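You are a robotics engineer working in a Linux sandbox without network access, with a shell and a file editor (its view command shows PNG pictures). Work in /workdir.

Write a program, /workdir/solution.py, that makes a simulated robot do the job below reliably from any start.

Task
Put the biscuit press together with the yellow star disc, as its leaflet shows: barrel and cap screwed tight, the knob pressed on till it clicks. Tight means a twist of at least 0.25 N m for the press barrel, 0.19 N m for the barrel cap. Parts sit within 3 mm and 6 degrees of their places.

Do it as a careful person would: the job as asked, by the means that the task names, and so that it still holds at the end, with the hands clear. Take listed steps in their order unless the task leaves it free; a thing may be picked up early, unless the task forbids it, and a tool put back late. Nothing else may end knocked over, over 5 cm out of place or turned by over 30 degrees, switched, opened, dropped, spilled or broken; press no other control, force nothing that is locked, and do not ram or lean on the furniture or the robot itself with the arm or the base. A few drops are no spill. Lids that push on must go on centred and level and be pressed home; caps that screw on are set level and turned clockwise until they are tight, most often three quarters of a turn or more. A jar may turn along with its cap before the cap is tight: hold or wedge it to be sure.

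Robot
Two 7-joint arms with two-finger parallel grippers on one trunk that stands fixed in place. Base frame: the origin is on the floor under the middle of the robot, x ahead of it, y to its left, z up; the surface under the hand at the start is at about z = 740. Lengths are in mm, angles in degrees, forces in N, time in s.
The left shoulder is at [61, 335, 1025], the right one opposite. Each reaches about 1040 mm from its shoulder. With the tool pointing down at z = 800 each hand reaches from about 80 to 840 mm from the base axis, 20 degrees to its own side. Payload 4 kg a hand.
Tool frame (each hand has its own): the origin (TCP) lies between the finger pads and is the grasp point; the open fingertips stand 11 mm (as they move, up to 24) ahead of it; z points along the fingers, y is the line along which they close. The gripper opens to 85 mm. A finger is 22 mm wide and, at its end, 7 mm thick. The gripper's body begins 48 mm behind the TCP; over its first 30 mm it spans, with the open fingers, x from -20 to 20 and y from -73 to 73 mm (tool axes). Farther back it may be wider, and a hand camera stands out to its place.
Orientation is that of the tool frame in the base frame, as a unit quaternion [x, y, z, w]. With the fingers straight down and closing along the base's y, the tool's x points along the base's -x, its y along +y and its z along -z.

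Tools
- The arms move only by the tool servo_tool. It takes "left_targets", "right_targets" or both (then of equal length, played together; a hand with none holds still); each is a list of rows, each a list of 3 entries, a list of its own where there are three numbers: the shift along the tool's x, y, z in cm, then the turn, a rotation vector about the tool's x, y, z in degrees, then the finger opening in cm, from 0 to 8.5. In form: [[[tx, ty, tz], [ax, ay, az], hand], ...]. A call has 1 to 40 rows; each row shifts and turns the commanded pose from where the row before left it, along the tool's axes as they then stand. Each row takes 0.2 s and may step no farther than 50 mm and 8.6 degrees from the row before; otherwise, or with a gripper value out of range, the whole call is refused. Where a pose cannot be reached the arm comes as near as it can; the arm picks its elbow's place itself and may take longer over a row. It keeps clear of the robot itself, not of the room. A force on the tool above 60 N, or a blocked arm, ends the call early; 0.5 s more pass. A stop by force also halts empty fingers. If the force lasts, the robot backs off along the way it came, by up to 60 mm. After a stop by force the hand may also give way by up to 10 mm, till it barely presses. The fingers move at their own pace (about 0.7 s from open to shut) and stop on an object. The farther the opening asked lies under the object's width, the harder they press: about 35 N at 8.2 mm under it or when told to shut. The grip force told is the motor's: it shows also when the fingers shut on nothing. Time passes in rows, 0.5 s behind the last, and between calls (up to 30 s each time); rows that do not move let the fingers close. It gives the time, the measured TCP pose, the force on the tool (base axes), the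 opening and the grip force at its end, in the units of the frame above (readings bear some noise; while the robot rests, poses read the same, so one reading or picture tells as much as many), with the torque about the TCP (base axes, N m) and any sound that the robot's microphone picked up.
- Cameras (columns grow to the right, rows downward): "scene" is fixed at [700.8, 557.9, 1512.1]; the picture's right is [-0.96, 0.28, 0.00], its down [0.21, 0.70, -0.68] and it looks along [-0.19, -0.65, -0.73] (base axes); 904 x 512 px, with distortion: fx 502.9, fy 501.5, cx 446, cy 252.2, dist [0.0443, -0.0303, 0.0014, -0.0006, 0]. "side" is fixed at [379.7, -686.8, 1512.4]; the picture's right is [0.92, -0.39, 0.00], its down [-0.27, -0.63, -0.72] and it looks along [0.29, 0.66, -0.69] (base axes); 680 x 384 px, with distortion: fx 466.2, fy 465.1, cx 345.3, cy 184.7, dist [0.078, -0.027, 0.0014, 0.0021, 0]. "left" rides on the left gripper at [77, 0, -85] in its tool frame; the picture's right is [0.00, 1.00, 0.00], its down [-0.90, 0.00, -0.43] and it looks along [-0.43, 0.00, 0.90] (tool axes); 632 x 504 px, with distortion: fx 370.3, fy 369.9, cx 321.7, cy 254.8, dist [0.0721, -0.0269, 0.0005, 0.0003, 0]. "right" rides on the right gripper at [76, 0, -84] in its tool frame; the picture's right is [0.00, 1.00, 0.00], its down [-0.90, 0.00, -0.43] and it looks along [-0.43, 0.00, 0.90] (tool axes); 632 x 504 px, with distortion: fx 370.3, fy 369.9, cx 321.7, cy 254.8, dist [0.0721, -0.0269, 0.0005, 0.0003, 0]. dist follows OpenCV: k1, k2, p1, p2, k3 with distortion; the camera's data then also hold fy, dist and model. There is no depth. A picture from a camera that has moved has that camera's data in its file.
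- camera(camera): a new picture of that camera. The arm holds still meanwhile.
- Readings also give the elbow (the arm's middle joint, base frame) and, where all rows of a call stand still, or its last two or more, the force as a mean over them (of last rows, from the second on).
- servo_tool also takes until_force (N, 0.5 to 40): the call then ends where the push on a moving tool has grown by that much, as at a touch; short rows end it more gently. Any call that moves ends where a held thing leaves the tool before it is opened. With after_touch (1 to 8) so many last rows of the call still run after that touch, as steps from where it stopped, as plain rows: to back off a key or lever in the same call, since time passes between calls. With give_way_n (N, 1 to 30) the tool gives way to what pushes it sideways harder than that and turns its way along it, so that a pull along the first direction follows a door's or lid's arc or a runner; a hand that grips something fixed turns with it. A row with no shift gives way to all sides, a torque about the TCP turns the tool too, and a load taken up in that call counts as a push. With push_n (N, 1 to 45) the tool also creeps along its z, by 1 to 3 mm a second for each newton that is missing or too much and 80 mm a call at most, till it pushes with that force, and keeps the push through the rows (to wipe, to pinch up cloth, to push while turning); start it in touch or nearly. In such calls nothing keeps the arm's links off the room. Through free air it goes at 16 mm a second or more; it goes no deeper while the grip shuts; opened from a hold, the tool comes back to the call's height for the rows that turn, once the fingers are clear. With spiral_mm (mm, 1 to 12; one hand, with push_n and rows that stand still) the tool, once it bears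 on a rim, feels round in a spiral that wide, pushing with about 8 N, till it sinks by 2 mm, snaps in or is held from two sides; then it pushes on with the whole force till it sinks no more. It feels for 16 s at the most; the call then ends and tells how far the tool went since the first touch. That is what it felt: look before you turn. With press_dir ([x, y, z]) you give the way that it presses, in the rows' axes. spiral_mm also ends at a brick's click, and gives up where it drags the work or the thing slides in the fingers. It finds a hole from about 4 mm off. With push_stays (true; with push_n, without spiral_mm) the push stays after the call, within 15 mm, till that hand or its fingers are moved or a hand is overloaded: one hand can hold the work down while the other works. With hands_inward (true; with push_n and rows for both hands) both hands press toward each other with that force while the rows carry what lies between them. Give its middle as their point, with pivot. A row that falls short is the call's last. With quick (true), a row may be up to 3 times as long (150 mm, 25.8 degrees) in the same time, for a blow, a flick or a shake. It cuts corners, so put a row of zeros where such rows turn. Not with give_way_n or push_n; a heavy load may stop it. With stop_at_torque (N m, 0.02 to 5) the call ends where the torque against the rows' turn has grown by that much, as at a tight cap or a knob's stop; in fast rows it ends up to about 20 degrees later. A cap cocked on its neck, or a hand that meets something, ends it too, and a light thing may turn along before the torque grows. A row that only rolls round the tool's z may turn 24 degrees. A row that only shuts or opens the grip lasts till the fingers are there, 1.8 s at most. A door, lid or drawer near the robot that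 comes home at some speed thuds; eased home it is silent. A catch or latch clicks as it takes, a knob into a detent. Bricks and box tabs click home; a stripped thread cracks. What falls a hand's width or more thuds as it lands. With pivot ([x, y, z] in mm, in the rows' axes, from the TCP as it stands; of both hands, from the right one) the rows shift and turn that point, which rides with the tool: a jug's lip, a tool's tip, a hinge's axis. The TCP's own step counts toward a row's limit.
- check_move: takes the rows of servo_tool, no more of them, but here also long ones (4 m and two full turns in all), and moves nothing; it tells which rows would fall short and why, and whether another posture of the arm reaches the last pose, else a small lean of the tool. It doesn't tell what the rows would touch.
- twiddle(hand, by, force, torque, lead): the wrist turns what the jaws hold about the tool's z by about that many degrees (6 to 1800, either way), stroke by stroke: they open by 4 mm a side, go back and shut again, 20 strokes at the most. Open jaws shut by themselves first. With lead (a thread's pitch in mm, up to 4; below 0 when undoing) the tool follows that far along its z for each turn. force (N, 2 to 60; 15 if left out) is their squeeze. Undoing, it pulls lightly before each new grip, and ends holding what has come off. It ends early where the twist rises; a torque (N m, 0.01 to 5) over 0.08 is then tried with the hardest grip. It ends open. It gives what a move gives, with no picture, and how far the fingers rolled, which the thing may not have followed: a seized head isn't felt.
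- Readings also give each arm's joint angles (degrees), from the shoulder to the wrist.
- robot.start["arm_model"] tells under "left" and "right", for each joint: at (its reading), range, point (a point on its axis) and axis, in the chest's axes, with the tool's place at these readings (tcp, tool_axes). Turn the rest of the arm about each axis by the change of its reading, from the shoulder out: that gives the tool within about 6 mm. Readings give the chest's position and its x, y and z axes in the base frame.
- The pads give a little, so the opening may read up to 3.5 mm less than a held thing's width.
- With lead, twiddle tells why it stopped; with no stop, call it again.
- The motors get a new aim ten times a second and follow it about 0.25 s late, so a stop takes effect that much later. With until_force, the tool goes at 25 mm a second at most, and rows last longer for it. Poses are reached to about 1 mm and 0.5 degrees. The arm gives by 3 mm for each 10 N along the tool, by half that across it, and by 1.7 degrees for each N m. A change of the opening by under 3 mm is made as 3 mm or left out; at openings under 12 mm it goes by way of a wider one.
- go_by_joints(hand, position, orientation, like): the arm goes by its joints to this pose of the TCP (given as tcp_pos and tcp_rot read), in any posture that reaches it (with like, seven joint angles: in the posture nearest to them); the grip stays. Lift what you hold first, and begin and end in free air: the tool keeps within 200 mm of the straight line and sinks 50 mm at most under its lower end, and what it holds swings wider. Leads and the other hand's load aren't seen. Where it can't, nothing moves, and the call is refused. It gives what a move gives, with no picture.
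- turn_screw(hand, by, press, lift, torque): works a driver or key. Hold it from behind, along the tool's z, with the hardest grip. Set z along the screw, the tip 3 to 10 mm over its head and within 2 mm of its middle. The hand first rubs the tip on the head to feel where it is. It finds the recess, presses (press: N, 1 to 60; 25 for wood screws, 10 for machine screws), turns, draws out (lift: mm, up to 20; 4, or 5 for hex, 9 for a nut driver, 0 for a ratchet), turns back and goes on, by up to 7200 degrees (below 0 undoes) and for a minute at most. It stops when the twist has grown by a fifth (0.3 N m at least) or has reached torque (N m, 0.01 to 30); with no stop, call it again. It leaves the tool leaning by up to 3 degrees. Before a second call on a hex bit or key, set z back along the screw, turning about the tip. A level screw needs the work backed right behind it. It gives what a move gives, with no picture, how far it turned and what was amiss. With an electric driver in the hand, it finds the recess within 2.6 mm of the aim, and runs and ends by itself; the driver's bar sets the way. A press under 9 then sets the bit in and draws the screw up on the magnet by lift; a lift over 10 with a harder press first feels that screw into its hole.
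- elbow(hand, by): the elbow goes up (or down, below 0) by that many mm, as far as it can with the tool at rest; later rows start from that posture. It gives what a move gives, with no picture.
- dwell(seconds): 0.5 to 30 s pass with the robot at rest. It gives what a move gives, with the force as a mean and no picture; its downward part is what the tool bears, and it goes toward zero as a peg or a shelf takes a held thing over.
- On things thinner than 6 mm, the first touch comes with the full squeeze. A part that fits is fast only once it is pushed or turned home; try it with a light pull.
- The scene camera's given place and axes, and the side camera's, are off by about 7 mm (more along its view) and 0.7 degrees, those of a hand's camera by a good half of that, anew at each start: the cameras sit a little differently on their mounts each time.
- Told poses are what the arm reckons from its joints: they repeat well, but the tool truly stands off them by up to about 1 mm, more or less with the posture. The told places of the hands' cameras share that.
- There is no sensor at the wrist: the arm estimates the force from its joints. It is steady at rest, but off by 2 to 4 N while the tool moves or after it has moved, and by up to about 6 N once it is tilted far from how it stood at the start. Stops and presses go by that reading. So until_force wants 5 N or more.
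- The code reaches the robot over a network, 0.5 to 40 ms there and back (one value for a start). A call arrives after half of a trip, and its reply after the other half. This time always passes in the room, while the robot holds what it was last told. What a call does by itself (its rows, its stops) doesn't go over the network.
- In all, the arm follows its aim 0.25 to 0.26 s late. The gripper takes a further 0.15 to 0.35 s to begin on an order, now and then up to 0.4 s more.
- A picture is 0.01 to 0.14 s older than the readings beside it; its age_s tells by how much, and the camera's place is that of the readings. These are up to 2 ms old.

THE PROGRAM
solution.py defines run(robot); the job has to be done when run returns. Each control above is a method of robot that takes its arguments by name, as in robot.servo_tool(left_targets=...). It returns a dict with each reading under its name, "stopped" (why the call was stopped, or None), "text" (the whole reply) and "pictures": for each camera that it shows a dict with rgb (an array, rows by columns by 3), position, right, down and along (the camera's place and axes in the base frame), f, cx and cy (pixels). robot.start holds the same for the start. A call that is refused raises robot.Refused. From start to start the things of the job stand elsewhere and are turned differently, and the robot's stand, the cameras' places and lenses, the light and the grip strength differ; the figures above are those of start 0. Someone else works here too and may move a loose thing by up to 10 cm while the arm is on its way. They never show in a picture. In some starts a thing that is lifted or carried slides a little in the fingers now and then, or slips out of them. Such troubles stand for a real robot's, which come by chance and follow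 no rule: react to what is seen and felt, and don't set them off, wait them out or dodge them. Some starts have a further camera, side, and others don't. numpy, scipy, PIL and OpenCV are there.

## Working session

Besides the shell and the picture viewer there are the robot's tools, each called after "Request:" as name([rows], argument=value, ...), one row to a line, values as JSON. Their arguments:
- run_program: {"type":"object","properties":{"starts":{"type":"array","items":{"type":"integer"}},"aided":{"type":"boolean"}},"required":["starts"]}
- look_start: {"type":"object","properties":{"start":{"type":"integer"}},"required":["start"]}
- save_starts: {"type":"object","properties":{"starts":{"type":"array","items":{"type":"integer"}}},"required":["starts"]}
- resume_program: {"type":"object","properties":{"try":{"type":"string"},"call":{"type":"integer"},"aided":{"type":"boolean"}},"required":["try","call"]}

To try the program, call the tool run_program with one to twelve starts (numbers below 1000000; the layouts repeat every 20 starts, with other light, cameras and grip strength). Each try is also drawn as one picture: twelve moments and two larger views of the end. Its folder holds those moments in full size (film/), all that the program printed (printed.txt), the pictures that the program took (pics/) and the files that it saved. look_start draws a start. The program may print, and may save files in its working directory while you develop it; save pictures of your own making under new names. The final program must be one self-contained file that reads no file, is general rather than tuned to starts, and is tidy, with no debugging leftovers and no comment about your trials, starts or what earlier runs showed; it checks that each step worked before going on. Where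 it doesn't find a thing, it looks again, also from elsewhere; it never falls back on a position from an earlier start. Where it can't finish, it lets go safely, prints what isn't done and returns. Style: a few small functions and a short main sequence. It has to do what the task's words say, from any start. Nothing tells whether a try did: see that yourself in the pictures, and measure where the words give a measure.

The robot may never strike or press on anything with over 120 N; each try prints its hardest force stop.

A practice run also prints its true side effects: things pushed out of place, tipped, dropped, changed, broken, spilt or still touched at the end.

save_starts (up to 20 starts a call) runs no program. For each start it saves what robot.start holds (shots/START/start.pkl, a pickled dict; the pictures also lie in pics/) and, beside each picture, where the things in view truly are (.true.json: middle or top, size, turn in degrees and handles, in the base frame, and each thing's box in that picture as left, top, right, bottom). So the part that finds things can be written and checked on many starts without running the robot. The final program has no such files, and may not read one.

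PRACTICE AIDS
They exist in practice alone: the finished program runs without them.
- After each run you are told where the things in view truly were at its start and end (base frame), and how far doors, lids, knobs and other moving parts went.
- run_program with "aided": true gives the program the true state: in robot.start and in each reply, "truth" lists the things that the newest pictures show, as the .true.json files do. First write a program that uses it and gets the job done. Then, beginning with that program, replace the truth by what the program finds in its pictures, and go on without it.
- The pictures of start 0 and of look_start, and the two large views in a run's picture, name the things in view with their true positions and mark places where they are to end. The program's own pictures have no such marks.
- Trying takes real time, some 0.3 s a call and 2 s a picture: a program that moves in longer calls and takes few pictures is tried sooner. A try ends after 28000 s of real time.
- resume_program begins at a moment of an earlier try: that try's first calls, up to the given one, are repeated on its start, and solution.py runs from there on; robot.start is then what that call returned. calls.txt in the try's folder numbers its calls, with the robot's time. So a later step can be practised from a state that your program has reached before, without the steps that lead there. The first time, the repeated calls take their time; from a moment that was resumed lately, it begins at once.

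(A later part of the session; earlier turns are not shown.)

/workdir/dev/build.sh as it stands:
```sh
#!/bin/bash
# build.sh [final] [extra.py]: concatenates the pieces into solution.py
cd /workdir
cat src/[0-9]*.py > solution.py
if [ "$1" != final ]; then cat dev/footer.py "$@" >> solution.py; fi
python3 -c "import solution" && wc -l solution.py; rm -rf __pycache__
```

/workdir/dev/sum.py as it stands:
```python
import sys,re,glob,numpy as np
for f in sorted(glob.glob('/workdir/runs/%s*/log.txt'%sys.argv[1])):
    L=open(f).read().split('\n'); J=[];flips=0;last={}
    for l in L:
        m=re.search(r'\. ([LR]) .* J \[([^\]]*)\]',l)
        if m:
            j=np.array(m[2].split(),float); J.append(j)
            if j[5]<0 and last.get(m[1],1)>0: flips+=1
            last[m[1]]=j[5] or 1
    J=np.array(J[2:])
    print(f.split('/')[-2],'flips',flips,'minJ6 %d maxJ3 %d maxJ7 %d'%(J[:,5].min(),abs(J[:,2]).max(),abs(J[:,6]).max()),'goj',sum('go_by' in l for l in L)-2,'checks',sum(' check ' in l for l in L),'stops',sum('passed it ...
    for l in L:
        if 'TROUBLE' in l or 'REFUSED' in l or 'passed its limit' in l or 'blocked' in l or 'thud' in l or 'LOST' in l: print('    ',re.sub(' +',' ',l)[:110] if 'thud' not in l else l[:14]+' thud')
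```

```bash
cd /workdir; cat src/50_handling.py src/60_steps.py
```

```text
# ---------------------------------------------------------------- taking a part and putting it down

def grip_on(part, yaw, lean, height=None, over=None):
    """The tool's pose in the part's frame: fingers on both sides of the axis, leaned against it."""
    R = hand_turn(yaw, lean)
    return Pose(UP * (height or part.grip) - R[:, 2] * (fingertip(part.width) - (over or part.over)), R)


def grips_on(part, pose):
    """(extra price, grip) for all ways to take the part: from its top if it stands, else as near to that as can be."""
    def all_round(leans, *shape):
        return [grip_on(part, yaw, lean, *shape) for yaw in range(0, 360, 10) for lean in leans]

    def across(leans, *shape):
        return [(abs(lean) / 3 + abs(skew) / 2, grip_on(part, yaw + skew, lean, *shape))
                for yaw, skew, lean in itertools.product((0, 180), (0, 8, -8, 20, -20), leans)]

    nearly_straight = (0, 8, -8, 16, -16, 26, -26)
    if part is DISC and (pose.p[2] < 18 or not at_rest(part, pose)):
        depths = (3.4, 2) if at_rest(part, pose) else (8, 6, 4, 2)
        return [(3 * (8 - over), grip) for over in depths for grip in all_round(nearly_straight, part.grip, over)]
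    if pose.axis[2] > 0.7:
        return [(0, grip) for grip in all_round((-35, -48) if part is BARREL else nearly_straight)]
    if pose.axis[2] < -0.7:
        grips = all_round((145, 132), 13, 10) if part is BARREL else all_round((135, -135), height_of(part) - 17, 11)
        return [(10, grip) for grip in grips]
    slanted, square, backward = (35, -35, 48, -48, 60), (90, -90), (115, -115, 130, -130)
    if part is BARREL:
        good = across((-35, -48))
        poor = across((35, 48, 60, -60)) + across(square, 30) + across(square, 58) + across(square, 85)
    elif part is PLUNGER:
        good, poor = across(slanted, 70, 4) + across(slanted, 45, 4), across(square + backward, 50, 4)
    else:
        good, poor = across(slanted, 17, 11), across(square + backward, 17, 11)
    return good + [(extra + 20, grip) for extra, grip in poor]


def opening_for(part):
    return min(part.width + (16 if part is DISC else 26), 85)


def ways_to_take(table, part, pose, points):
    """Options to take the part that lies so. The barrel's ends look alike, so either may be taken for its top."""
    poses, options = [pose] + [end_for_end(part, pose)] * (part is BARREL and not table.ends_known), []
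    for pose in poses:
        for arm, (extra, grip) in itertools.product(table.arms, grips_on(part, pose)):
            tool = pose @ grip
            if arm.part in (None, part) and tool.axis[2] < -0.3:
                cost = extra + price(arm, tool, hand_boxes(opening_for(part)), points)
                options.append((cost, arm, [arm.drawn_in(tool.shifted(UP * 55)), tool], pose, grip))
    return options


def pick(table, part):
    """Takes the part off the table and gives the arm that holds it."""
    options = ways_to_take(table, part, table.places[part], table.obstacles([part]))
    if part in table.fallen and all(option[0] == np.inf for option in options):
        table.lose(part, table.places[part].p)
    arm, (above, planned), table.places[part], grip = table.choose(options, f'take the {part.name}')
    table.go(arm, above, opening_for(part))
    tool = table.find(arm, part) @ grip
    if apart(tool, planned) > 25 or lowest(hand_boxes(opening_for(part)), tool) < -0.7:
        raise Trouble(f'the {part.name} does not lie as it did')
    arm.move(arm.drawn_in(tool.shifted(UP * 28)))
    arm.move(tool, step=5, until_force=10)
    arm.trim(tool, 0.8)
    if apart(arm.pose, table.find(arm, part, least=0.4) @ grip) > 5 + arm.camera_doubt:
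        raise Trouble(f'the {part.name} is not between the fingers')
    arm.fingers(part.width - 9)
    if not arm.grips(part.width):
        raise Trouble(f'the fingers did not close on the {part.name}')
    pose = table.places.pop(part)
    table.fallen.discard(part)
    arm.part, arm.hold, arm.hold_unsure = part, arm.pose.inv() @ pose, part is DISC and not at_rest(part, pose)
    if part is DISC and pose.p[2] > 18:
        table.clutter = np.concatenate([table.clutter, pose @ rings([(-5, 20)], 16)])
    arm.hold = arm.hold.turned(swing(arm.hold.axis, arm.hold.axis * [1, 0, 1]), arm.pinch).shifted(-Y * arm.pinch[1])
    arm.rise(25)
    return arm


def measure_hold(arm, view):
    """Finds how the part now sits in the fingers."""
    part, tool = arm.part, view.tool
    held, best = tool @ arm.hold, Sight(None, 0, 0)
    for tilt, drop in itertools.product((0, 6, -6, 14, -14, 25, -25), (0, 6)):
        guess = held.turned(tool.R[:, 1] * tilt, tool @ arm.pinch).shifted(-UP * drop)
        sight = fit(view, part, guess, [4, 0.6, 4, 0.6, 5, 0.6], tool.R, reach=9)
        best = max(best, sight._replace(score=sight.score - angle(sight.pose.axis, held.axis) / 150), key=score_of)
        if best.score > 0.8:
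            break
    if best.score > 0.4:
        arm.hold = tool.inv() @ best.pose
    arm.hold_unsure = best.score <= 0.4


def carrying(arm, spot, yaw, axis=-UP):
    """The tool's pose that has the held part's underside at the spot; upright, unless another axis is asked for."""
    R = hand_turn(yaw) @ spin(swing(arm.hold.axis, axis))
    return Pose(spot - R @ arm.hold.p, R)


def free_spots(table, but=()):
    """(price, spot) for bare spots in front of the robot, the roomiest first."""
    points = flat(table.obstacles(but))
    spots = [np.array([x, y, 0.0]) for x in range(400, 620, 20) for y in range(-200, 201, 20)]
    room = [np.linalg.norm(points - spot, axis=1).min(initial=150) for spot in spots]
    return sorted(((1500 / (r + 1) + np.linalg.norm(spot - [480, 0, 0]) / 15, spot) for r, spot in zip(room, spots)),
                  key=lambda entry: entry[0])


def set_down(table, arm, spots):
    """Stands the held part on one of the (price, spot) entries. If it can't stand, it is laid ready for a better grip."""
    part, points, options = arm.part, table.obstacles(), []
    under = -lowest(hand_boxes(part.width), arm.hold.inv())
    upright = angle(arm.hold.axis, -UP) < 72 and under < 12
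    axis, z = (-UP, max(under, 0)) if upright else (X * np.sign(arm.hold.axis[0]), radius_of(part))

    def resting(tool):
        pose = tool @ arm.hold
        tilt, height = (0, 0) if upright else min(part.rests, key=lambda rest: abs(rest[0] - 80))
        return Pose(flat(pose.p) + UP * height, tipped(bearing(pose.axis), tilt))

    for (extra, spot), yaw in itertools.product(spots, range(0, 360, 20)):
        tool = carrying(arm, spot + UP * (z + 2), yaw, axis)
        cost = extra + price(arm, tool, arm.boxes(), points)
        if cost < np.inf and not upright:
            cost += min(way[0] for way in ways_to_take(table, part, resting(tool), points))
        options.append((cost, arm, [tool.shifted(UP * 25), tool], spot, yaw))
    _, (above, _), spot, yaw = table.choose(options, f'set the {part.name} down')
    table.go(arm, above)
    view = table.look(arm)
    if upright and not arm.camera_doubt:
        measure_hold(arm, view)
    arm.move(carrying(arm, spot + UP * (z + 18), yaw, axis))
    arm.lower(arm.pose.p[2] - 16, 24)
    table.places[part] = resting(arm.pose)
    arm.let_go(part.width + 24)
    arm.rise(45)


def put_aside(table, arm):
    set_down(table, arm, free_spots(table)[:48:6])


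def well_held(arm):
    """Whether the part is held from above, so that the camera shows its underside; the disc, by the very fingertips."""
    if arm.hold_unsure or arm.part is DISC and arm.hold.p[2] < fingertip(DISC.width) - 1.5:
        return False
    return angle(arm.hold.axis, -UP) < (56 if arm.part is BARREL and arm.hold.axis[0] < 0 else 32)


def fetch(table, part):
    """Gives an arm that holds the part well, which may take putting it down and a new grip."""
    arm = next((arm for arm in table.arms if arm.part is part), None)
    if arm and arm.tangled:
        put_aside(table, arm)
    for _ in range(4):
        arm = arm if arm and arm.part else pick(table, part)
        if well_held(arm):
            return arm
        put_aside(table, arm)
    raise Trouble(f'the {part.name} can not be held well')


# ---------------------------------------------------------------- the steps

# entry: height of the part's underside where it meets the press; loose: where it comes to rest before it is made fast,
# give or take play; top: height to be felt when it is home, with the fingers open by feeler; twist: N m to tighten it.
Joint = namedtuple('Joint', 'entry loose play top feeler twist')
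JOINTS = {DISC: Joint(25, 12, 0, 17, 0, 0), BARREL: Joint(28, 21.8, 1.6, 132, 36, 0.38),
          PLUNGER: Joint(132, 17, 15, 164, 0, 0), CAP: Joint(164, 127, 10, 136, 36, 0.32),
          KNOB: Joint(164, 155, 4.5, 183, 0, 0)}
RIM = 25


def upright_at(table, arms, spot, opening, what):
    """An arm and a clear pose for it with the fingers straight down at the spot."""
    tools, points = [Pose(spot, hand_turn(yaw)) for yaw in range(0, 360, 15)], table.obstacles([FOOT] + table.fitted)
    arm, (tool,) = table.choose([(price(arm, tool, hand_boxes(opening), points), arm, [tool])
                                 for arm in arms for tool in tools], what)
    return arm, tool


def feel_table(table, arm):
    """Touches the bare table to learn its height as this arm reckons it."""
    _, tool = upright_at(table, [arm], free_spots(table)[0][1] + UP * 45, 0, 'feel the table')
    table.go(arm, tool, 0)
    arm.lower(fingertip(0) + 2, 40)
    height = arm.pose.p[2] - fingertip(0)
    arm.rise(30)
    if abs(height) > 15:
        raise Trouble('the table is not felt where it is seen')
    arm.table += height


def holds_on_foot(table, spot, but):
    """Options to hold the foot from the side, low enough to leave the top to the other hand."""
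    points, options = table.obstacles(but), []
    for arm, heading in itertools.product(table.arms, range(30, 150, 10)):
        R = hand_turn(180 - arm.sign * heading, 66)
        tool = Pose(spot + UP * 17.5 - 14 * R[:, 2], R)
        back = tool.shifted(-65 * tool.axis)
        cost = price(arm, tool, hand_boxes(76), points) + price(arm, back, hand_boxes(76), points)
        options.append((cost / 2, arm, [back, tool]))
    return options


def hold_foot(table, arm, back, side):
    """Comes at the foot from behind and closes the fingers on it."""
    planned = table.places[FOOT].p
    table.go(arm, back, 76)
    off = table.find(arm, FOOT).p - planned
    if np.linalg.norm(off) > 8:
        raise Trouble('the foot has moved')
    side = side.shifted(side.R[:, 1] * (off @ side.R[:, 1]))
    arm.move(side, step=8, until_force=12)
    arm.trim(side, 0.8)
    arm.fingers(0)
    if not arm.grips(FOOT.width):
        raise Trouble('the fingers did not close on the foot')


def look_round(table, arm):
    """Gives (view, pose) sightings of the empty foot from all round, and makes sure that its open end is up."""
    sightings, shift = [], (0, 25, -25, 45)[len(table.unlucky) % 4]
    for roll, height, aside in ((60, 140, 60), (60, 55, 0), (150, 70, -35), (240, 55, 0), (240, 140, 60)):
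        foot = table.places[FOOT].p
        R = hand_turn(bearing(foot - arm.shoulder) + arm.sign * (roll + shift))
        tool = Pose(foot + UP * height + R[:, 1] * aside, R)
        while gap(hand_boxes(85), tool, table.obstacles()) < 15:
            tool = tool.shifted(UP * 10)
        table.go(arm, tool, 85)
        view = table.look(arm)
        pose = table.see(arm, view, FOOT)
        sightings.append((table.unblocked(view, arm, FOOT, pose), pose))
    if sum(shows_underside(*sighting) for sighting in sightings) > 2:
        table.places[FOOT], table.site = end_for_end(FOOT, pose), None
        raise Trouble('the foot stands upside down')
    return sightings


def place_foot(table):
    """Stands the empty foot where both arms get at it and nothing is in their way, unless it is there."""
    if table.fitted or table.site and FOOT in table.places and np.linalg.norm(table.places[FOOT].p - table.site.p) < 20:
        return
    spots = [(extra + abs(spot[1]) / 15 + min(hold[0] for hold in holds_on_foot(table, spot, [FOOT, DISC, BARREL])), spot)
             for extra, spot in free_spots(table, [FOOT])[:40]]
    arm = fetch(table, FOOT)
    set_down(table, arm, sorted(spots, key=lambda entry: entry[0])[:3])
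    table.site = table.places[FOOT]
    if not arm.camera_doubt:
        look_round(table, arm)


def calibrate(table, arm):
    """Learns how the hand's camera really sits, from views of the foot."""
    place_foot(table)
    error, table.places[FOOT], residual = camera_error_from(look_round(table, arm))
    if residual > 2.5:
        raise Trouble('the views of the foot do not agree')
    arm.camera_error, arm.camera_doubt = error, 0


def feel_in(arm, foot, yaw):
    """Lowers the held part into the press, trying spots round its axis till the part goes in.

    A barrel that stops high everywhere stays: its thread has caught, and the foot has come along to each spot.
    """
    joint = JOINTS[arm.part]
    hops = [0 * X, 0 * X] + [spin(UP * (a + 20 * r)) @ X * r for r in (1.5, 3) for a in range(0, 360, 60)]
    for turn, hop in enumerate(hops):
        if turn:
            arm.rise(joint.entry + 3 - (arm.pose @ arm.hold).p[2])
        if turn == 1 and arm.part is BARREL:
            measure_hold(arm, arm.look())
        start = carrying(arm, foot + hop + UP * (joint.entry + 3), yaw)
        arm.move(start, step=5, until_force=10)
        arm.trim(start)
        home = start.p[2] - 3 - (joint.entry - joint.loose)
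        if arm.lower(home + joint.play, start.p[2] - home + 5):
            break
    else:
        if arm.part is not BARREL:
            raise Trouble(f'the {arm.part.name} does not go in')
    arm.rise(0.8)


def dip_in(arm, foot, yaw):
    """The fingers don't fit into the foot: dips one edge of the disc in and slides it against the wall, to drop from there."""
    tool = carrying(arm, foot + UP * (RIM + 3), yaw, np.array([np.copysign(0.31, arm.hold.axis[0]), 0, -0.95]))
    tool = tool.shifted(UP * max(RIM + 1 - lowest(hand_boxes(DISC.width), tool), 0))
    ahead = unit(flat(tool.R @ arm.hold.axis))
    arm.move(tool.shifted(UP * 8 - ahead * 5))
    arm.move(tool.shifted(-ahead * 5), step=3, until_force=10)
    arm.trim(tool.shifted(-ahead * 5), 0.7)
    arm.move(tool.shifted(ahead * 6), step=1.5, until_force=10)


def insert(table, part):
    """Brings the part over the press, sees how it sits in the fingers, lowers it and lets go of it there."""
    arm, joint, options = fetch(table, part), JOINTS[part], []
    foot, points = table.places[FOOT].p, table.obstacles([FOOT] + table.fitted)
    for yaw, side in itertools.product(range(0, 360, 15), (65, -65)):
        home = carrying(arm, foot + UP * joint.loose, yaw)
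        aside = carrying(arm, foot + UP * (joint.entry + 25), yaw).shifted(flat(home.R @ [-20, side, -110]))
        cost = price(arm, home, arm.boxes(), points) + price(arm, aside, arm.boxes(), points)
        options.append((cost, arm, [aside, home], yaw))
    _, (aside, _), yaw = table.choose(options, f'bring the {part.name} to the press')
    table.go(arm, aside)
    view = table.look(arm)
    measure_hold(arm, view)
    if not well_held(arm):
        raise Trouble(f'the {part.name} does not sit well in the fingers')
    planned, foot = foot, table.see(arm, view, FOOT).p
    if np.linalg.norm(foot - planned) > 20:
        raise Trouble('the foot has moved')
    arm.move(carrying(arm, foot + UP * (joint.entry + 12), yaw))
    (dip_in if part is DISC else feel_in)(arm, foot, yaw)
    arm.let_go(part.width + 14)
    table.fitted.append(part)
    arm.rise(40)


def feel_top(table, part, force=6):
    """Presses on the top of the press and tells by how much it stands too high."""
    joint = JOINTS[part]
    level = joint.top + fingertip(joint.feeler)
    clear = max(joint.top, 164 * (PLUNGER in table.fitted), RIM) + 40
    arm, tool = upright_at(table, table.arms, table.places[FOOT].p + UP * (clear + 24), 36, 'feel the press')
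    table.go(arm, tool, 60)
    over = Pose(table.find(arm, FOOT).p + UP * (clear + 10), tool.R)
    arm.asked = joint.feeler
    arm.move(over)
    arm.fingers(joint.feeler)
    arm.lower(level + joint.loose - part.seat + 1.2, arm.pose.p[2] - level + 6)
    if force > 6:
        arm.touch(30, force)
    height = arm.pose.p[2] - level
    arm.rise(clear - joint.top)
    return height


def centre(table, part, off):
    """Closes the fingers round a part that is caught on the press from three sides, so that it drops in."""
    spot = table.places[FOOT].p + UP * (part.seat + off) + grip_on(part, 0, 0).p
    arm, tool = upright_at(table, table.arms, spot, 76, f'centre the {part.name}')
    table.go(arm, tool.shifted(UP * 50), part.width + 20)
    tool = Pose(table.find(arm, FOOT).p + UP * spot[2], tool.R)
    for turn in (0, 60, -60):
        arm.move(tool.turned(UP * turn, tool.p), step=5, until_force=10)
        arm.trim(tool)
        arm.fingers(part.width - 5)
        arm.fingers(part.width + 20)
    arm.rise(50)


def tip_out(table):
    """Lifts the foot and rolls it over, so that a disc that lies badly in it slides out onto the table."""
    foot, points, options = table.places[FOOT].p, table.obstacles([FOOT, DISC]), []
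    for cost, arm, (back, side) in holds_on_foot(table, foot, [FOOT, DISC]):
        up = back.shifted(UP * 25)
        room = min(gap(hand_boxes(FOOT.width), up.turned(up.axis * roll, up.p), points) for roll in range(0, 360, 30))
        options.append((cost + 200 / max(room, 0.5), arm, [back, side, up]))
    arm, (back, side, up) = table.choose(options, 'tip the disc out')
    hold_foot(table, arm, back, side)
    arm.part, arm.hold = FOOT, arm.pose.inv() @ table.places.pop(FOOT)
    table.take_for_fallen(DISC, up.p)
    arm.move(side.shifted(UP * 25), up)
    joint = arm.joints[6]
    for roll in (170, 130, 170, 0):
        arm.unwind(joint - np.copysign(roll, joint))
    set_down(table, arm, [entry for entry in free_spots(table) if np.linalg.norm(flat(entry[1] - up.p)) > 130][:48:6])


def twist_tight(table, turner, holder, part):
    """Turns the part till it stops, then on in small steps till the holding hand feels the whole twist."""
    twist, start, joint = JOINTS[part].twist, turner.pose, turner.joints[6]
    for _ in range(4):
        turner.reply = turner.robot.twiddle(hand=turner.side, by=1200, force=20, torque=twist - 0.05, lead=2.5)
        turner.asked = turner.opening
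        table.threaded |= 'the twist' in turner.reply['text']
        turner.unwind(joint)
        turner.move(start)
        turner.trim(start)
        turner.fingers(0)
        rest = holder.torque()
        felt = any(not turner.send([[[0, 0, 0], [0, 0, 0.75], 0]] * 2) and rest - holder.torque() > twist for _ in range(12))
        turner.fingers(part.width + 14)
        turner.move(start)
        if felt:
            return
    raise Trouble(f'the {part.name} does not get tight')


def screw(table, part):
    """One hand holds the foot while the other screws the part tight from above."""
    options, foot = [], table.places[FOOT].p
    height = JOINTS[part].top + (3 if part is BARREL else 7)
    for (cost, holder, poses), flip in itertools.product(holds_on_foot(table, foot, [FOOT] + table.fitted), (45, 225)):
        turner, yaw = table.other(holder), bearing(poses[1].axis) + flip
        sweep = [Pose(foot + UP * height, hand_turn(yaw - by)) for by in (0, 65, 130)]
        cost += max(price(turner, tool, hand_boxes(72), table.obstacles([FOOT] + table.fitted)) for tool in sweep)
        options.append((cost, holder, poses, sweep[0]))
    holder, (back, side), top = table.choose(options, f'hold the foot for the {part.name}')
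    turner = table.other(holder)
    table.go(turner, top.shifted(UP * 75), 76)
    moved = table.find(turner, FOOT).p - foot
    top, back, side = top.shifted(moved), back.shifted(moved), side.shifted(moved)
    table.together = True
    hold_foot(table, holder, back, side)
    turner.move(top.shifted(UP * 40))
    turner.move(top, step=6, until_force=10)
    turner.trim(top)
    twist_tight(table, turner, holder, part)
    withdraw(table)


def withdraw(table):
    """Opens the empty hands and draws them back along their fingers, the upper one first."""
    for arm in sorted(table.arms, key=lambda arm: -arm.pose.p[2]):
        if arm.part and not arm.grips(arm.part.width):
            spot = flat((arm.pose @ arm.hold).p)
            if FOOT in table.places and np.linalg.norm(spot - table.places[FOOT].p) < 20:
                table.fitted.append(arm.part)
            else:
                table.lose(arm.part, spot)
            table.fallen.add(arm.part)
            arm.part = None
        if arm.pose.p[2] < 230:
            if not arm.part:
                arm.let_go(max(arm.asked, arm.opening + 14))
            arm.send(arm.rows([arm.drawn_in(arm.pose.shifted(65 * (UP if arm.part else -arm.pose.axis)))], step=20))
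    table.together = False


def fit_part(table, part):
    """Puts the part in, feels that it sits, makes it fast in the way that it takes and feels that it is home."""
    joint = JOINTS[part]
    place_foot(table)
    if part not in table.fitted:
        table.arms[0].clicked = table.arms[1].clicked = False
        insert(table, part)
    elif part is DISC and part in table.fallen:
        tip_out(table)
        raise Trouble('the disc had fallen onto the foot')
    off = feel_top(table, part)
    if off < -2.5:
        table.take_for_fallen(part, table.places[FOOT].p)
        raise Trouble(f'the {part.name} is not in the press')
    if part is BARREL and off < 2.4 and not table.threaded:
        table.fitted.remove(part)
        table.places[part], table.ends_known = end_for_end(part, table.seat(part)), True
        raise Trouble('the barrel does not meet the thread, so its other end goes down')
    if off > joint.loose - part.seat + 2:
        if part is DISC:
            tip_out(table)
        else:
            centre(table, part, off)
        raise Trouble(f'the {part.name} was caught {off:.0f} mm over its place')
    if joint.twist:
        screw(table, part)
    if joint.loose > part.seat and abs(feel_top(table, part, 28 if part is KNOB else 6)) > 2:
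        raise Trouble(f'the {part.name} has not gone home')
    if part is KNOB and not any(arm.clicked for arm in table.arms):
        raise Trouble('the knob has not clicked')


def attempt(table, step, subject):
    """Does a step; after a trouble it draws back, finds everything anew and tries again in another way."""
    table.unlucky, table.needed = [], PARTS
    for turn in range(15):
        try:
            if turn:
                withdraw(table)
            if table.missing(table.needed):
                table.survey(urgent=(FOOT, subject))
            return step(table, subject)
        except table.troubles as trouble:
            print(f'Trouble: {trouble}.')
            table.unlucky += table.chosen
    raise Trouble


def stand_back(table):
    """Puts down what is still held and takes both hands away."""
    with contextlib.suppress(*table.troubles):
        withdraw(table)
    for arm in table.arms:
        with contextlib.suppress(*table.troubles):
            if arm.part:
                put_aside(table, arm)
        with contextlib.suppress(*table.troubles):
            table.park(arm)


def run(robot):
    table, to_do = Table(robot), list(PARTS[1:])
    with contextlib.suppress(*table.troubles):
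        for arm in table.arms:
            arm.untangle()
        for step, arm in itertools.product((feel_table, calibrate), table.arms):
            attempt(table, step, arm)
        while to_do:
            attempt(table, fit_part, to_do[0])
            to_do.pop(0)
    stand_back(table)
    print(f'Not done: {", ".join(part.name for part in to_do)}.' if to_do else 'The press is put together.')
```

```bash
cd /workdir; dev/build.sh; awk 'length>125{print FILENAME": "FNR": "length}' src/*.py
```

```text
1552 solution.py
src/20_vision.py: 221: 127
src/20_vision.py: 232: 126
src/30_arm.py: 116: 127
src/30_arm.py: 200: 129
src/60_steps.py: 125: 127
```

Request:
run_program(starts=[184,185,186,187,188,189,190,191], aided=true)

```text
start 184: the program ran to its end; ended at 595 s after 318 calls; force stops 0; side effects: none; picture: runs/060_start184/film.png
truly, at the start (base frame, mm): biscuit press foot middle [548.0, 57.0, 752.0], turned -12.0 degrees; yellow star disc middle [724.0, -247.0, 761.0], turned 89.0 degrees; press plunger middle [583.0, -164.0, 813.0], turned -11.0 degrees; press barrel middle [794.0, -111.0, 763.0], turned 96.0 degrees; barrel cap middle [697.0, -60.0, 750.0], turned -38.0 degrees; plunger knob middle [771.0, 234.0, 754.0], turned 5.0 degrees; pink flower disc middle [646.0, -246.0, 761.0], turned 89.0 degrees; disc rest middle [724.0, -247.0, 749.0], turned 179.0 degrees; pressing block middle [580.0, 385.0, 752.0], turned 90.0 degrees; green clover disc middle [802.0, -248.0, 761.0], turned 89.0 degrees; pressing block middle [670.0, 385.0, 752.0], turned 90.0 degrees; thrust collar middle [755.0, 385.0, 744.0], turned 90.0 degrees; strainer plate middle [590.0, 490.0, 748.0], turned 90.0 degrees; biscuit press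 leaflet middle [944.0, -260.0, 873.0], turned -90.0 degrees
truly, at the end (base frame, mm): biscuit press foot middle [472.0, 6.0, 752.0], turned -26.0 degrees; yellow star disc middle [473.0, 6.0, 754.0], turned -118.0 degrees; press plunger middle [472.0, 5.0, 830.0], turned 0.0 degrees; press barrel middle [472.0, 6.0, 814.0], turned -126.0 degrees; barrel cap middle [472.0, 6.0, 872.0], turned 21.0 degrees; plunger knob middle [472.0, 5.0, 909.0], turned 91.0 degrees; strainer plate middle [590.0, 490.0, 748.0], turned 90.0 degrees; pressing block middle [580.0, 385.0, 752.0], turned 90.0 degrees; pressing block middle [670.0, 385.0, 752.0], turned 90.0 degrees; pressing plate middle [710.0, 490.0, 753.0], turned 90.0 degrees; pink flower disc middle [646.0, -246.0, 761.0], turned 89.0 degrees; thrust collar middle [755.0, 385.0, 744.0], turned 90.0 degrees
truly, parts that move: brown carton front top flap turns from 90 (shut) to 0 (open) degrees: 0 at the start, 0 to 0 on the way, 0 at the end; brown carton left top flap turns from 90 (shut) to 0 (open) degrees: 0 at the start, 0 to 0 on the way, 0 at the end; brown carton back top flap turns from 90 (shut) to 0 (open) degrees: 0 at the start, 0 to 0 on the way, 0 at the end
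The press is put together.
t=595 calls=318 views=46 cpu=38

start 185: the program ran to its end; ended at 601 s after 317 calls; force stops 0; side effects: none; picture: runs/060_start185/film.png
truly, at the start (base frame, mm): biscuit press foot middle [638.0, -73.0, 752.0], turned -77.0 degrees; yellow star disc middle [694.0, -296.0, 761.0], turned 78.0 degrees; press plunger middle [778.0, 92.0, 813.0], turned -135.0 degrees; press barrel middle [494.0, -140.0, 763.0], turned -30.0 degrees; barrel cap middle [479.0, -22.0, 750.0], turned -105.0 degrees; plunger knob middle [733.0, -197.0, 754.0], turned -58.0 degrees; pink flower disc middle [617.0, -279.0, 761.0], turned 78.0 degrees; pressing block middle [580.0, 335.0, 752.0], turned 90.0 degrees; disc rest middle [694.0, -296.0, 749.0], turned 168.0 degrees; pressing block middle [670.0, 335.0, 752.0], turned 90.0 degrees; green clover disc middle [770.0, -313.0, 761.0], turned 78.0 degrees; strainer plate middle [590.0, 440.0, 748.0], turned 90.0 degrees; thrust collar middle [755.0, 335.0, 744.0], turned 90.0 degrees; pressing plate middle [710.0, 440.0, 753.0], turned 90.0 degrees; biscuit press leaflet middle [930.0, -314.0, 873.0], turned -92.0 degrees
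truly, at the end (base frame, mm): biscuit press foot middle [604.0, 58.0, 752.0], turned -76.0 degrees; yellow star disc middle [605.0, 59.0, 754.0], turned 79.0 degrees; press plunger middle [604.0, 58.0, 830.0], turned -177.0 degrees; press barrel middle [604.0, 58.0, 814.0], turned 123.0 degrees; barrel cap middle [604.0, 58.0, 872.0], turned -75.0 degrees; plunger knob middle [604.0, 58.0, 909.0], turned -38.0 degrees; strainer plate middle [590.0, 440.0, 748.0], turned 90.0 degrees; pressing block middle [580.0, 335.0, 752.0], turned 90.0 degrees; pink flower disc middle [617.0, -279.0, 761.0], turned 78.0 degrees; pressing plate middle [710.0, 440.0, 753.0], turned 90.0 degrees; pressing block middle [670.0, 335.0, 752.0], turned 90.0 degrees; disc rest middle [694.0, -296.0, 749.0], turned 168.0 degrees; thrust collar middle [755.0, 335.0, 744.0], turned 90.0 degrees
The press is put together.
t=601 calls=317 views=44 cpu=35

start 186: the program ran to its end; ended at 698 s after 380 calls; force stops 0; side effects: none; picture: runs/060_start186/film.png
truly, at the start (base frame, mm): biscuit press foot middle [609.0, 11.0, 752.0], turned 109.0 degrees; yellow star disc middle [620.0, -213.0, 761.0], turned 122.0 degrees; press plunger middle [497.0, -17.0, 813.0], turned 99.0 degrees; press barrel middle [746.0, -57.0, 763.0], turned -68.0 degrees; barrel cap middle [523.0, 157.0, 750.0], turned 176.0 degrees; plunger knob middle [630.0, -62.0, 754.0], turned -98.0 degrees; pressing block middle [530.0, 335.0, 752.0], turned 90.0 degrees; pressing block middle [620.0, 335.0, 752.0], turned 90.0 degrees; strainer plate middle [540.0, 440.0, 748.0], turned 90.0 degrees; pressing plate middle [660.0, 440.0, 753.0], turned 90.0 degrees; thrust collar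 middle [705.0, 335.0, 744.0], turned 90.0 degrees; pink flower disc middle [554.0, -254.0, 761.0], turned 122.0 degrees; disc rest middle [620.0, -213.0, 749.0], turned -148.0 degrees; green clover disc middle [686.0, -172.0, 761.0], turned 122.0 degrees
truly, at the end (base frame, mm): biscuit press foot middle [599.0, 31.0, 752.0], turned 105.0 degrees; yellow star disc middle [600.0, 30.0, 754.0], turned 147.0 degrees; press plunger middle [599.0, 30.0, 830.0], turned 113.0 degrees; press barrel middle [599.0, 31.0, 814.0], turned 34.0 degrees; barrel cap middle [599.0, 31.0, 872.0], turned 155.0 degrees; plunger knob middle [599.0, 30.0, 909.0], turned -88.0 degrees; strainer plate middle [540.0, 440.0, 748.0], turned 90.0 degrees; pressing block middle [530.0, 335.0, 752.0], turned 90.0 degrees; pressing plate middle [660.0, 440.0, 753.0], turned 90.0 degrees; pink flower disc middle [554.0, -254.0, 761.0], turned 122.0 degrees; thrust collar middle [705.0, 335.0, 744.0], turned 90.0 degrees; disc rest middle [620.0, -213.0, 749.0], turned -148.0 degrees
truly, parts that move: brown carton back top flap turns from 90 (shut) to 0 (open) degrees: 0 at the start, 0 to 0 on the way, 0 at the end; brown carton front top flap turns from 90 (shut) to 0 (open) degrees: 0 at the start, 0 to 0 on the way, 0 at the end; brown carton left top flap turns from 90 (shut) to 0 (open) degrees: 0 at the start, 0 to 0 on the way, 0 at the end
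Trouble: the barrel does not meet the thread, so its other end goes down.
The press is put together.
t=698 calls=380 views=52 cpu=47

start 187: the program ran to its end; ended at 609 s after 326 calls; force stops 0; side effects: none; picture: runs/060_start187/film.png
truly, at the start (base frame, mm): biscuit press foot middle [646.0, 32.0, 752.0], turned -57.0 degrees; yellow star disc middle [575.0, -251.0, 761.0], turned 55.0 degrees; press plunger middle [736.0, -235.0, 813.0], turned 30.0 degrees; press barrel middle [529.0, -51.0, 763.0], turned -63.0 degrees; barrel cap middle [667.0, -97.0, 750.0], turned 63.0 degrees; plunger knob middle [748.0, 10.0, 754.0], turned -46.0 degrees; pink flower disc middle [512.0, -206.0, 761.0], turned 55.0 degrees; disc rest middle [575.0, -251.0, 749.0], turned 145.0 degrees; green clover disc middle [639.0, -296.0, 761.0], turned 55.0 degrees; pressing block middle [580.0, 335.0, 752.0], turned 90.0 degrees
truly, at the end (base frame, mm): biscuit press foot middle [397.0, 73.0, 752.0], turned -10.0 degrees; yellow star disc middle [397.0, 73.0, 754.0], turned 117.0 degrees; press plunger middle [397.0, 73.0, 830.0], turned 92.0 degrees; press barrel middle [397.0, 73.0, 814.0], turned 126.0 degrees; barrel cap middle [397.0, 73.0, 872.0], turned 87.0 degrees; plunger knob middle [397.0, 73.0, 909.0], turned -105.0 degrees; strainer plate middle [590.0, 440.0, 748.0], turned 90.0 degrees; pressing block middle [580.0, 335.0, 752.0], turned 90.0 degrees; green clover disc middle [639.0, -296.0, 761.0], turned 55.0 degrees; pressing plate middle [710.0, 440.0, 753.0], turned 90.0 degrees; pressing block middle [670.0, 335.0, 752.0], turned 90.0 degrees; disc rest middle [575.0, -251.0, 749.0], turned 145.0 degrees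; pink flower disc middle [512.0, -206.0, 761.0], turned 55.0 degrees; thrust collar middle [755.0, 335.0, 744.0], turned 90.0 degrees
truly, parts that move: brown carton back top flap turns from 90 (shut) to 0 (open) degrees: 0 at the start, 0 to 0 on the way, 0 at the end
The press is put together.
t=609 calls=326 views=44 cpu=32

start 188: the program ran to its end; ended at 742 s after 406 calls; force stops 0; side effects: none; picture: runs/060_start188/film.png
truly, at the start (base frame, mm): biscuit press foot middle [583.0, 68.0, 752.0], turned 6.0 degrees; yellow star disc middle [715.0, -209.0, 761.0], turned 107.0 degrees; press plunger middle [645.0, -14.0, 813.0], turned 159.0 degrees; press barrel middle [734.0, 23.0, 763.0], turned -91.0 degrees; barrel cap middle [512.0, -65.0, 750.0], turned 158.0 degrees; plunger knob middle [723.0, -80.0, 754.0], turned -128.0 degrees; pink flower disc middle [641.0, -232.0, 761.0], turned 107.0 degrees; disc rest middle [715.0, -209.0, 749.0], turned -163.0 degrees; pressing block middle [580.0, 435.0, 752.0], turned 90.0 degrees; green clover disc middle [790.0, -186.0, 761.0], turned 107.0 degrees; pressing block middle [670.0, 435.0, 752.0], turned 90.0 degrees; strainer plate middle [590.0, 540.0, 748.0], turned 90.0 degrees
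truly, at the end (base frame, mm): biscuit press foot middle [456.0, 62.0, 752.0], turned 16.0 degrees; yellow star disc middle [457.0, 61.0, 754.0], turned 127.0 degrees; press plunger middle [455.0, 62.0, 830.0], turned 174.0 degrees; press barrel middle [456.0, 62.0, 814.0], turned -141.0 degrees; barrel cap middle [456.0, 62.0, 872.0], turned 171.0 degrees; plunger knob middle [455.0, 62.0, 909.0], turned 147.0 degrees; pressing block middle [580.0, 435.0, 752.0], turned 90.0 degrees; strainer plate middle [590.0, 540.0, 748.0], turned 90.0 degrees; pressing block middle [670.0, 435.0, 752.0], turned 90.0 degrees; pressing plate middle [710.0, 540.0, 753.0], turned 90.0 degrees; pink flower disc middle [641.0, -232.0, 761.0], turned 107.0 degrees
truly, parts that move: brown carton back top flap turns from 90 (shut) to 0 (open) degrees: 0 at the start, 0 to 0 on the way, 0 at the end
Trouble: the barrel does not meet the thread, so its other end goes down.
The press is put together.
t=742 calls=406 views=52 cpu=53

start 189: the program ran to its end; ended at 744 s after 401 calls; force stops 0; side effects: none; picture: runs/060_start189/film.png
truly, at the start (base frame, mm): biscuit press foot middle [739.0, 148.0, 752.0], turned 110.0 degrees; yellow star disc middle [596.0, -280.0, 761.0], turned 77.0 degrees; press plunger middle [772.0, -140.0, 813.0], turned -14.0 degrees; press barrel middle [679.0, -17.0, 763.0], turned 60.0 degrees; barrel cap middle [539.0, 118.0, 750.0], turned -151.0 degrees; plunger knob middle [531.0, 32.0, 754.0], turned 149.0 degrees; pink flower disc middle [520.0, -262.0, 761.0], turned 77.0 degrees; pressing block middle [580.0, 335.0, 752.0], turned 90.0 degrees; strainer plate middle [590.0, 440.0, 748.0], turned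 90.0 degrees; disc rest middle [596.0, -280.0, 749.0], turned 167.0 degrees; pressing block middle [670.0, 335.0, 752.0], turned 90.0 degrees; green clover disc middle [672.0, -298.0, 761.0], turned 77.0 degrees; pressing plate middle [710.0, 440.0, 753.0], turned 90.0 degrees; thrust collar middle [755.0, 335.0, 744.0], turned 90.0 degrees
truly, at the end (base frame, mm): biscuit press foot middle [405.0, -29.0, 752.0], turned -143.0 degrees; yellow star disc middle [405.0, -29.0, 754.0], turned 138.0 degrees; press plunger middle [405.0, -29.0, 830.0], turned -80.0 degrees; press barrel middle [405.0, -29.0, 814.0], turned 7.0 degrees; barrel cap middle [405.0, -29.0, 872.0], turned -158.0 degrees; plunger knob middle [405.0, -29.0, 909.0], turned 143.0 degrees; pressing block middle [580.0, 335.0, 752.0], turned 90.0 degrees; pink flower disc middle [520.0, -262.0, 761.0], turned 77.0 degrees; disc rest middle [596.0, -280.0, 749.0], turned 167.0 degrees; pressing plate middle [710.0, 440.0, 753.0], turned 90.0 degrees; pressing block middle [670.0, 335.0, 752.0], turned 90.0 degrees; green clover disc middle [672.0, -298.0, 761.0], turned 77.0 degrees; thrust collar middle [755.0, 335.0, 744.0], turned 90.0 degrees
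truly, parts that move: brown carton front top flap turns from 90 (shut) to 0 (open) degrees: 0 at the start, 0 to 0 on the way, 0 at the end; brown carton left top flap turns from 90 (shut) to 0 (open) degrees: 0 at the start, 0 to 0 on the way, 0 at the end
Trouble: the barrel does not sit well in the fingers.
The press is put together.
t=744 calls=401 views=52 cpu=78

start 190: the program ran to its end; ended at 763 s after 419 calls; force stops 0; side effects: none; picture: runs/060_start190/film.png
truly, at the start (base frame, mm): biscuit press foot middle [622.0, -110.0, 752.0], turned -165.0 degrees; yellow star disc middle [657.0, -386.0, 761.0], turned 101.0 degrees; press plunger middle [754.0, -38.0, 813.0], turned -16.0 degrees; press barrel middle [583.0, -243.0, 763.0], turned -18.0 degrees; barrel cap middle [611.0, 68.0, 750.0], turned -96.0 degrees; plunger knob middle [699.0, -167.0, 754.0], turned -148.0 degrees; pressing block middle [580.0, 235.0, 752.0], turned 90.0 degrees; pink flower disc middle [580.0, -401.0, 761.0], turned 101.0 degrees; strainer plate middle [590.0, 340.0, 748.0], turned 90.0 degrees; pressing block middle [670.0, 235.0, 752.0], turned 90.0 degrees; disc rest middle [657.0, -386.0, 749.0], turned -169.0 degrees; green clover disc middle [733.0, -371.0, 761.0], turned 101.0 degrees; pressing plate middle [710.0, 340.0, 753.0], turned 90.0 degrees; thrust collar middle [755.0, 235.0, 744.0], turned 90.0 degrees
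truly, at the end (base frame, mm): biscuit press foot middle [462.0, -2.0, 752.0], turned 149.0 degrees; yellow star disc middle [462.0, -1.0, 754.0], turned 151.0 degrees; press plunger middle [463.0, -2.0, 830.0], turned -95.0 degrees; press barrel middle [462.0, -2.0, 814.0], turned 107.0 degrees; barrel cap middle [462.0, -2.0, 872.0], turned -112.0 degrees; plunger knob middle [463.0, -2.0, 909.0], turned -122.0 degrees; pink flower disc middle [580.0, -401.0, 761.0], turned 101.0 degrees; strainer plate middle [590.0, 340.0, 748.0], turned 90.0 degrees; disc rest middle [657.0, -386.0, 749.0], turned -169.0 degrees; pressing block middle [580.0, 235.0, 752.0], turned 90.0 degrees; green clover disc middle [733.0, -371.0, 761.0], turned 101.0 degrees; pressing plate middle [710.0, 340.0, 753.0], turned 90.0 degrees; pressing block middle [670.0, 235.0, 752.0], turned 90.0 degrees
truly, parts that move: brown carton back top flap turns from 90 (shut) to 0 (open) degrees: 0 at the start, 0 to 0 on the way, 0 at the end
Trouble: the foot is no longer where it was.
Trouble: the barrel does not meet the thread, so its other end goes down.
The press is put together.
t=763 calls=419 views=61 cpu=83

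start 191: the program ran to its end; ended at 640 s after 354 calls; force stops 0; side effects: none; picture: runs/060_start191/film.png
truly, at the start (base frame, mm): biscuit press foot middle [642.0, -32.0, 752.0], turned -14.0 degrees; yellow star disc middle [522.0, -308.0, 761.0], turned 66.0 degrees; press plunger middle [723.0, 11.0, 813.0], turned 103.0 degrees; press barrel middle [440.0, -138.0, 763.0], turned -31.0 degrees; barrel cap middle [644.0, 69.0, 750.0], turned -82.0 degrees; plunger knob middle [700.0, -238.0, 754.0], turned 106.0 degrees; pressing block middle [530.0, 285.0, 752.0], turned 90.0 degrees; pressing block middle [620.0, 285.0, 752.0], turned 90.0 degrees; strainer plate middle [540.0, 390.0, 748.0], turned 90.0 degrees; pink flower disc middle [450.0, -277.0, 761.0], turned 66.0 degrees; pressing plate middle [660.0, 390.0, 753.0], turned 90.0 degrees; thrust collar middle [705.0, 285.0, 744.0], turned 90.0 degrees; disc rest middle [522.0, -308.0, 749.0], turned 156.0 degrees; green clover disc middle [593.0, -339.0, 761.0], turned 66.0 degrees
truly, at the end (base frame, mm): biscuit press foot middle [505.0, -2.0, 752.0], turned 17.0 degrees; yellow star disc middle [505.0, -2.0, 754.0], turned 151.0 degrees; press plunger middle [505.0, -1.0, 830.0], turned 36.0 degrees; press barrel middle [505.0, -2.0, 814.0], turned 106.0 degrees; barrel cap middle [505.0, -2.0, 872.0], turned -61.0 degrees; plunger knob middle [505.0, -1.0, 909.0], turned 117.0 degrees; strainer plate middle [540.0, 390.0, 748.0], turned 90.0 degrees; green clover disc middle [593.0, -339.0, 761.0], turned 66.0 degrees; pink flower disc middle [450.0, -277.0, 761.0], turned 66.0 degrees; disc rest middle [522.0, -308.0, 749.0], turned 156.0 degrees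; pressing block middle [530.0, 285.0, 752.0], turned 90.0 degrees; pressing plate middle [660.0, 390.0, 753.0], turned 90.0 degrees; pressing block middle [620.0, 285.0, 752.0], turned 90.0 degrees; thrust collar middle [705.0, 285.0, 744.0], turned 90.0 degrees
truly, parts that move: brown carton back top flap turns from 90 (shut) to 0 (open) degrees: 0 at the start, 0 to 0 on the way, 0 at the end
Trouble: the foot does not lie as it did.
Trouble: the cap slipped out of the fingers.
The press is put together.
t=640 calls=354 views=52 cpu=51
```

View /workdir/runs/060_start191/film.png

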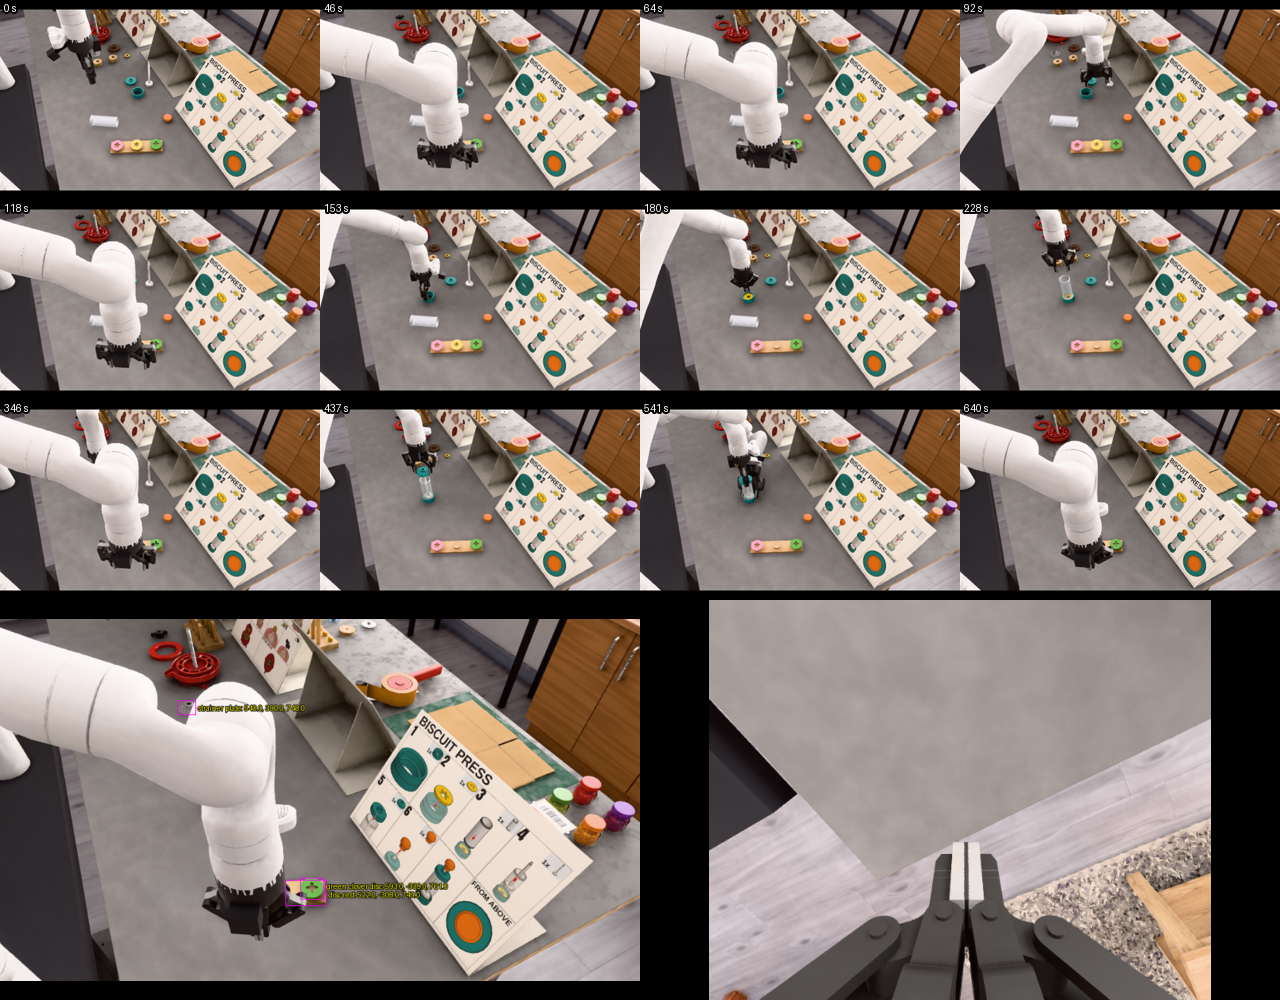

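```bash
cd /workdir; awk 'length>120{print FILENAME": "FNR": "length": "$0}' src/*.py; cat dev/ed.py; python3 dev/sum.py 060 | head -60
```

```text
src/20_vision.py: 207: 122:     """Whether the inside of the outline suits the part: its hue or none, a star in a pale disc, open only in the foot."""
src/20_vision.py: 221: 127:     inner, rim = (view.project(pose @ rings([ring])) for ring in ((30 if part.veil else 13, 15), (part.pieces[0][1][0], 26.5)))
src/20_vision.py: 232: 126:     inner, outer = (sample(view.rgb, view.project(pose @ rings([(height_of(FOOT), r)])))[0].sum(1) + 30 for r in (21.5, 26.3))
src/20_vision.py: 257: 123:     """The part near the guess, propped up at any slant. Where its distance is in doubt, it is taken to touch the table."""
src/20_vision.py: 279: 122:     near, wide = (cv2.GaussianBlur(level * weight, (0, 0), s / CELL) / (cv2.GaussianBlur(weight, (0, 0), s / CELL) + 1e-3)
src/30_arm.py: 85: 121:         return (np.linalg.norm(tool.p - self.pose.p) / 100 + abs(roll + self.joints[6] - 180) / 80 + abs(roll - 150) / 40
src/30_arm.py: 116: 127:                     rows.append([list(spin(rotvec * i / count).T @ shift / count / 10), list(rotvec / count), self.asked / 10])
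src/30_arm.py: 200: 129:             self.reply = self.robot.go_by_joints(hand=self.side, position=list(place), orientation=list(turn), like=self.AT_EASE)
src/40_table.py: 28: 123:         self.ends_known = self.threaded = False    # it is known which end of the barrel goes down; it has taken the thread
src/40_table.py: 63: 121:             changes.update(hollow=None, pieces=FOOT.pieces + (tuple((z + CAP.seat + 2.5, r) for z, r in CAP.pieces[0]),))
src/40_table.py: 117: 122:         hand = other.pose @ np.reshape([np.linspace(*corners(box).reshape(2, 4, 3), 6) for box in other.boxes()], (-1, 3))
src/40_table.py: 216: 121:         support = [sum(s.share * (s.score - 0.45 - np.linalg.norm(s.pose.p - pose.p) / 120 - 0.1 * (pose.axis[2] < -0.7))
src/50_handling.py: 113: 122:     """Stands the held part on one of the (price, spot) entries. If it can't stand, it is laid ready for a better grip."""
src/60_steps.py: 82: 122:     spots = [(extra + abs(spot[1]) / 15 + min(hold[0] for hold in holds_on_foot(table, spot, [FOOT, DISC, BARREL])), spot)
src/60_steps.py: 125: 127:     """The fingers don't fit into the foot: dips one edge of the disc in and slides it against the wall, to drop from there."""
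src/60_steps.py: 223: 125:         felt = any(not turner.send([[[0, 0, 0], [0, 0, 0.75], 0]] * 2) and rest - holder.torque() > twist for _ in range(12))
import os; os.chdir('/workdir')
g='src/10_geometry.py'; v='src/20_vision.py'; a='src/30_arm.py'; t='src/40_table.py'; h='src/50_handling.py'; s='src/60_steps.py'; f='dev/footer.py'
def sub(f,a,b,n=1):
    s=open(f).read(); assert s.count(a)>=1,(f,a); assert n==0 or s.count(a)==1,('many',f,a); open(f,'w').write(s.replace(a,b))
def between(f,a,b,new):
    s=open(f).read(); i=s.index(a); j=s.index(b,i+1) if b else len(s); open(f,'w').write(s[:i]+new+s[j:])
060_start184 flips 0 minJ6 33 maxJ3 77 maxJ7 151 goj 0 checks 0 stops 0 hops 0
060_start185 flips 0 minJ6 32 maxJ3 58 maxJ7 148 goj 0 checks 0 stops 0 hops 0
060_start186 flips 0 minJ6 30 maxJ3 62 maxJ7 144 goj 0 checks 0 stops 0 hops 0
      213.0 c123 TROUBLE in fit_part the barrel does not meet the thread, so its other end goes down
060_start187 flips 0 minJ6 29 maxJ3 74 maxJ7 153 goj 0 checks 0 stops 0 hops 0
060_start188 flips 0 minJ6 22 maxJ3 77 maxJ7 146 goj 0 checks 0 stops 0 hops 0
      219.8 c128 TROUBLE in fit_part the barrel does not meet the thread, so its other end goes down
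060_start189 flips 0 minJ6 20 maxJ3 59 maxJ7 152 goj 0 checks 0 stops 0 hops 0
      245.6 c126 TROUBLE in insert the barrel does not sit well in the fingers
060_start190 flips 0 minJ6 20 maxJ3 62 maxJ7 143 goj 0 checks 0 stops 0 hops 0
      92.7 c34 = lose LOST foot [ 621.9 -114.3 -0. ]
      92.7 c34 TROUBLE in see the foot is no longer where it was
      294.2 c168 TROUBLE in fit_part the barrel does not meet the thread, so its other end goes down
060_start191 flips 0 minJ6 43 maxJ3 76 maxJ7 153 goj 0 checks 0 stops 0 hops 0
      89.9 c31 TROUBLE in pick the foot does not lie as it did
      399.3 c219 TROUBLE in insert the cap slipped out of the fingers
      399.3 c219 = lose LOST cap [584.7 46.9 0. ]
```

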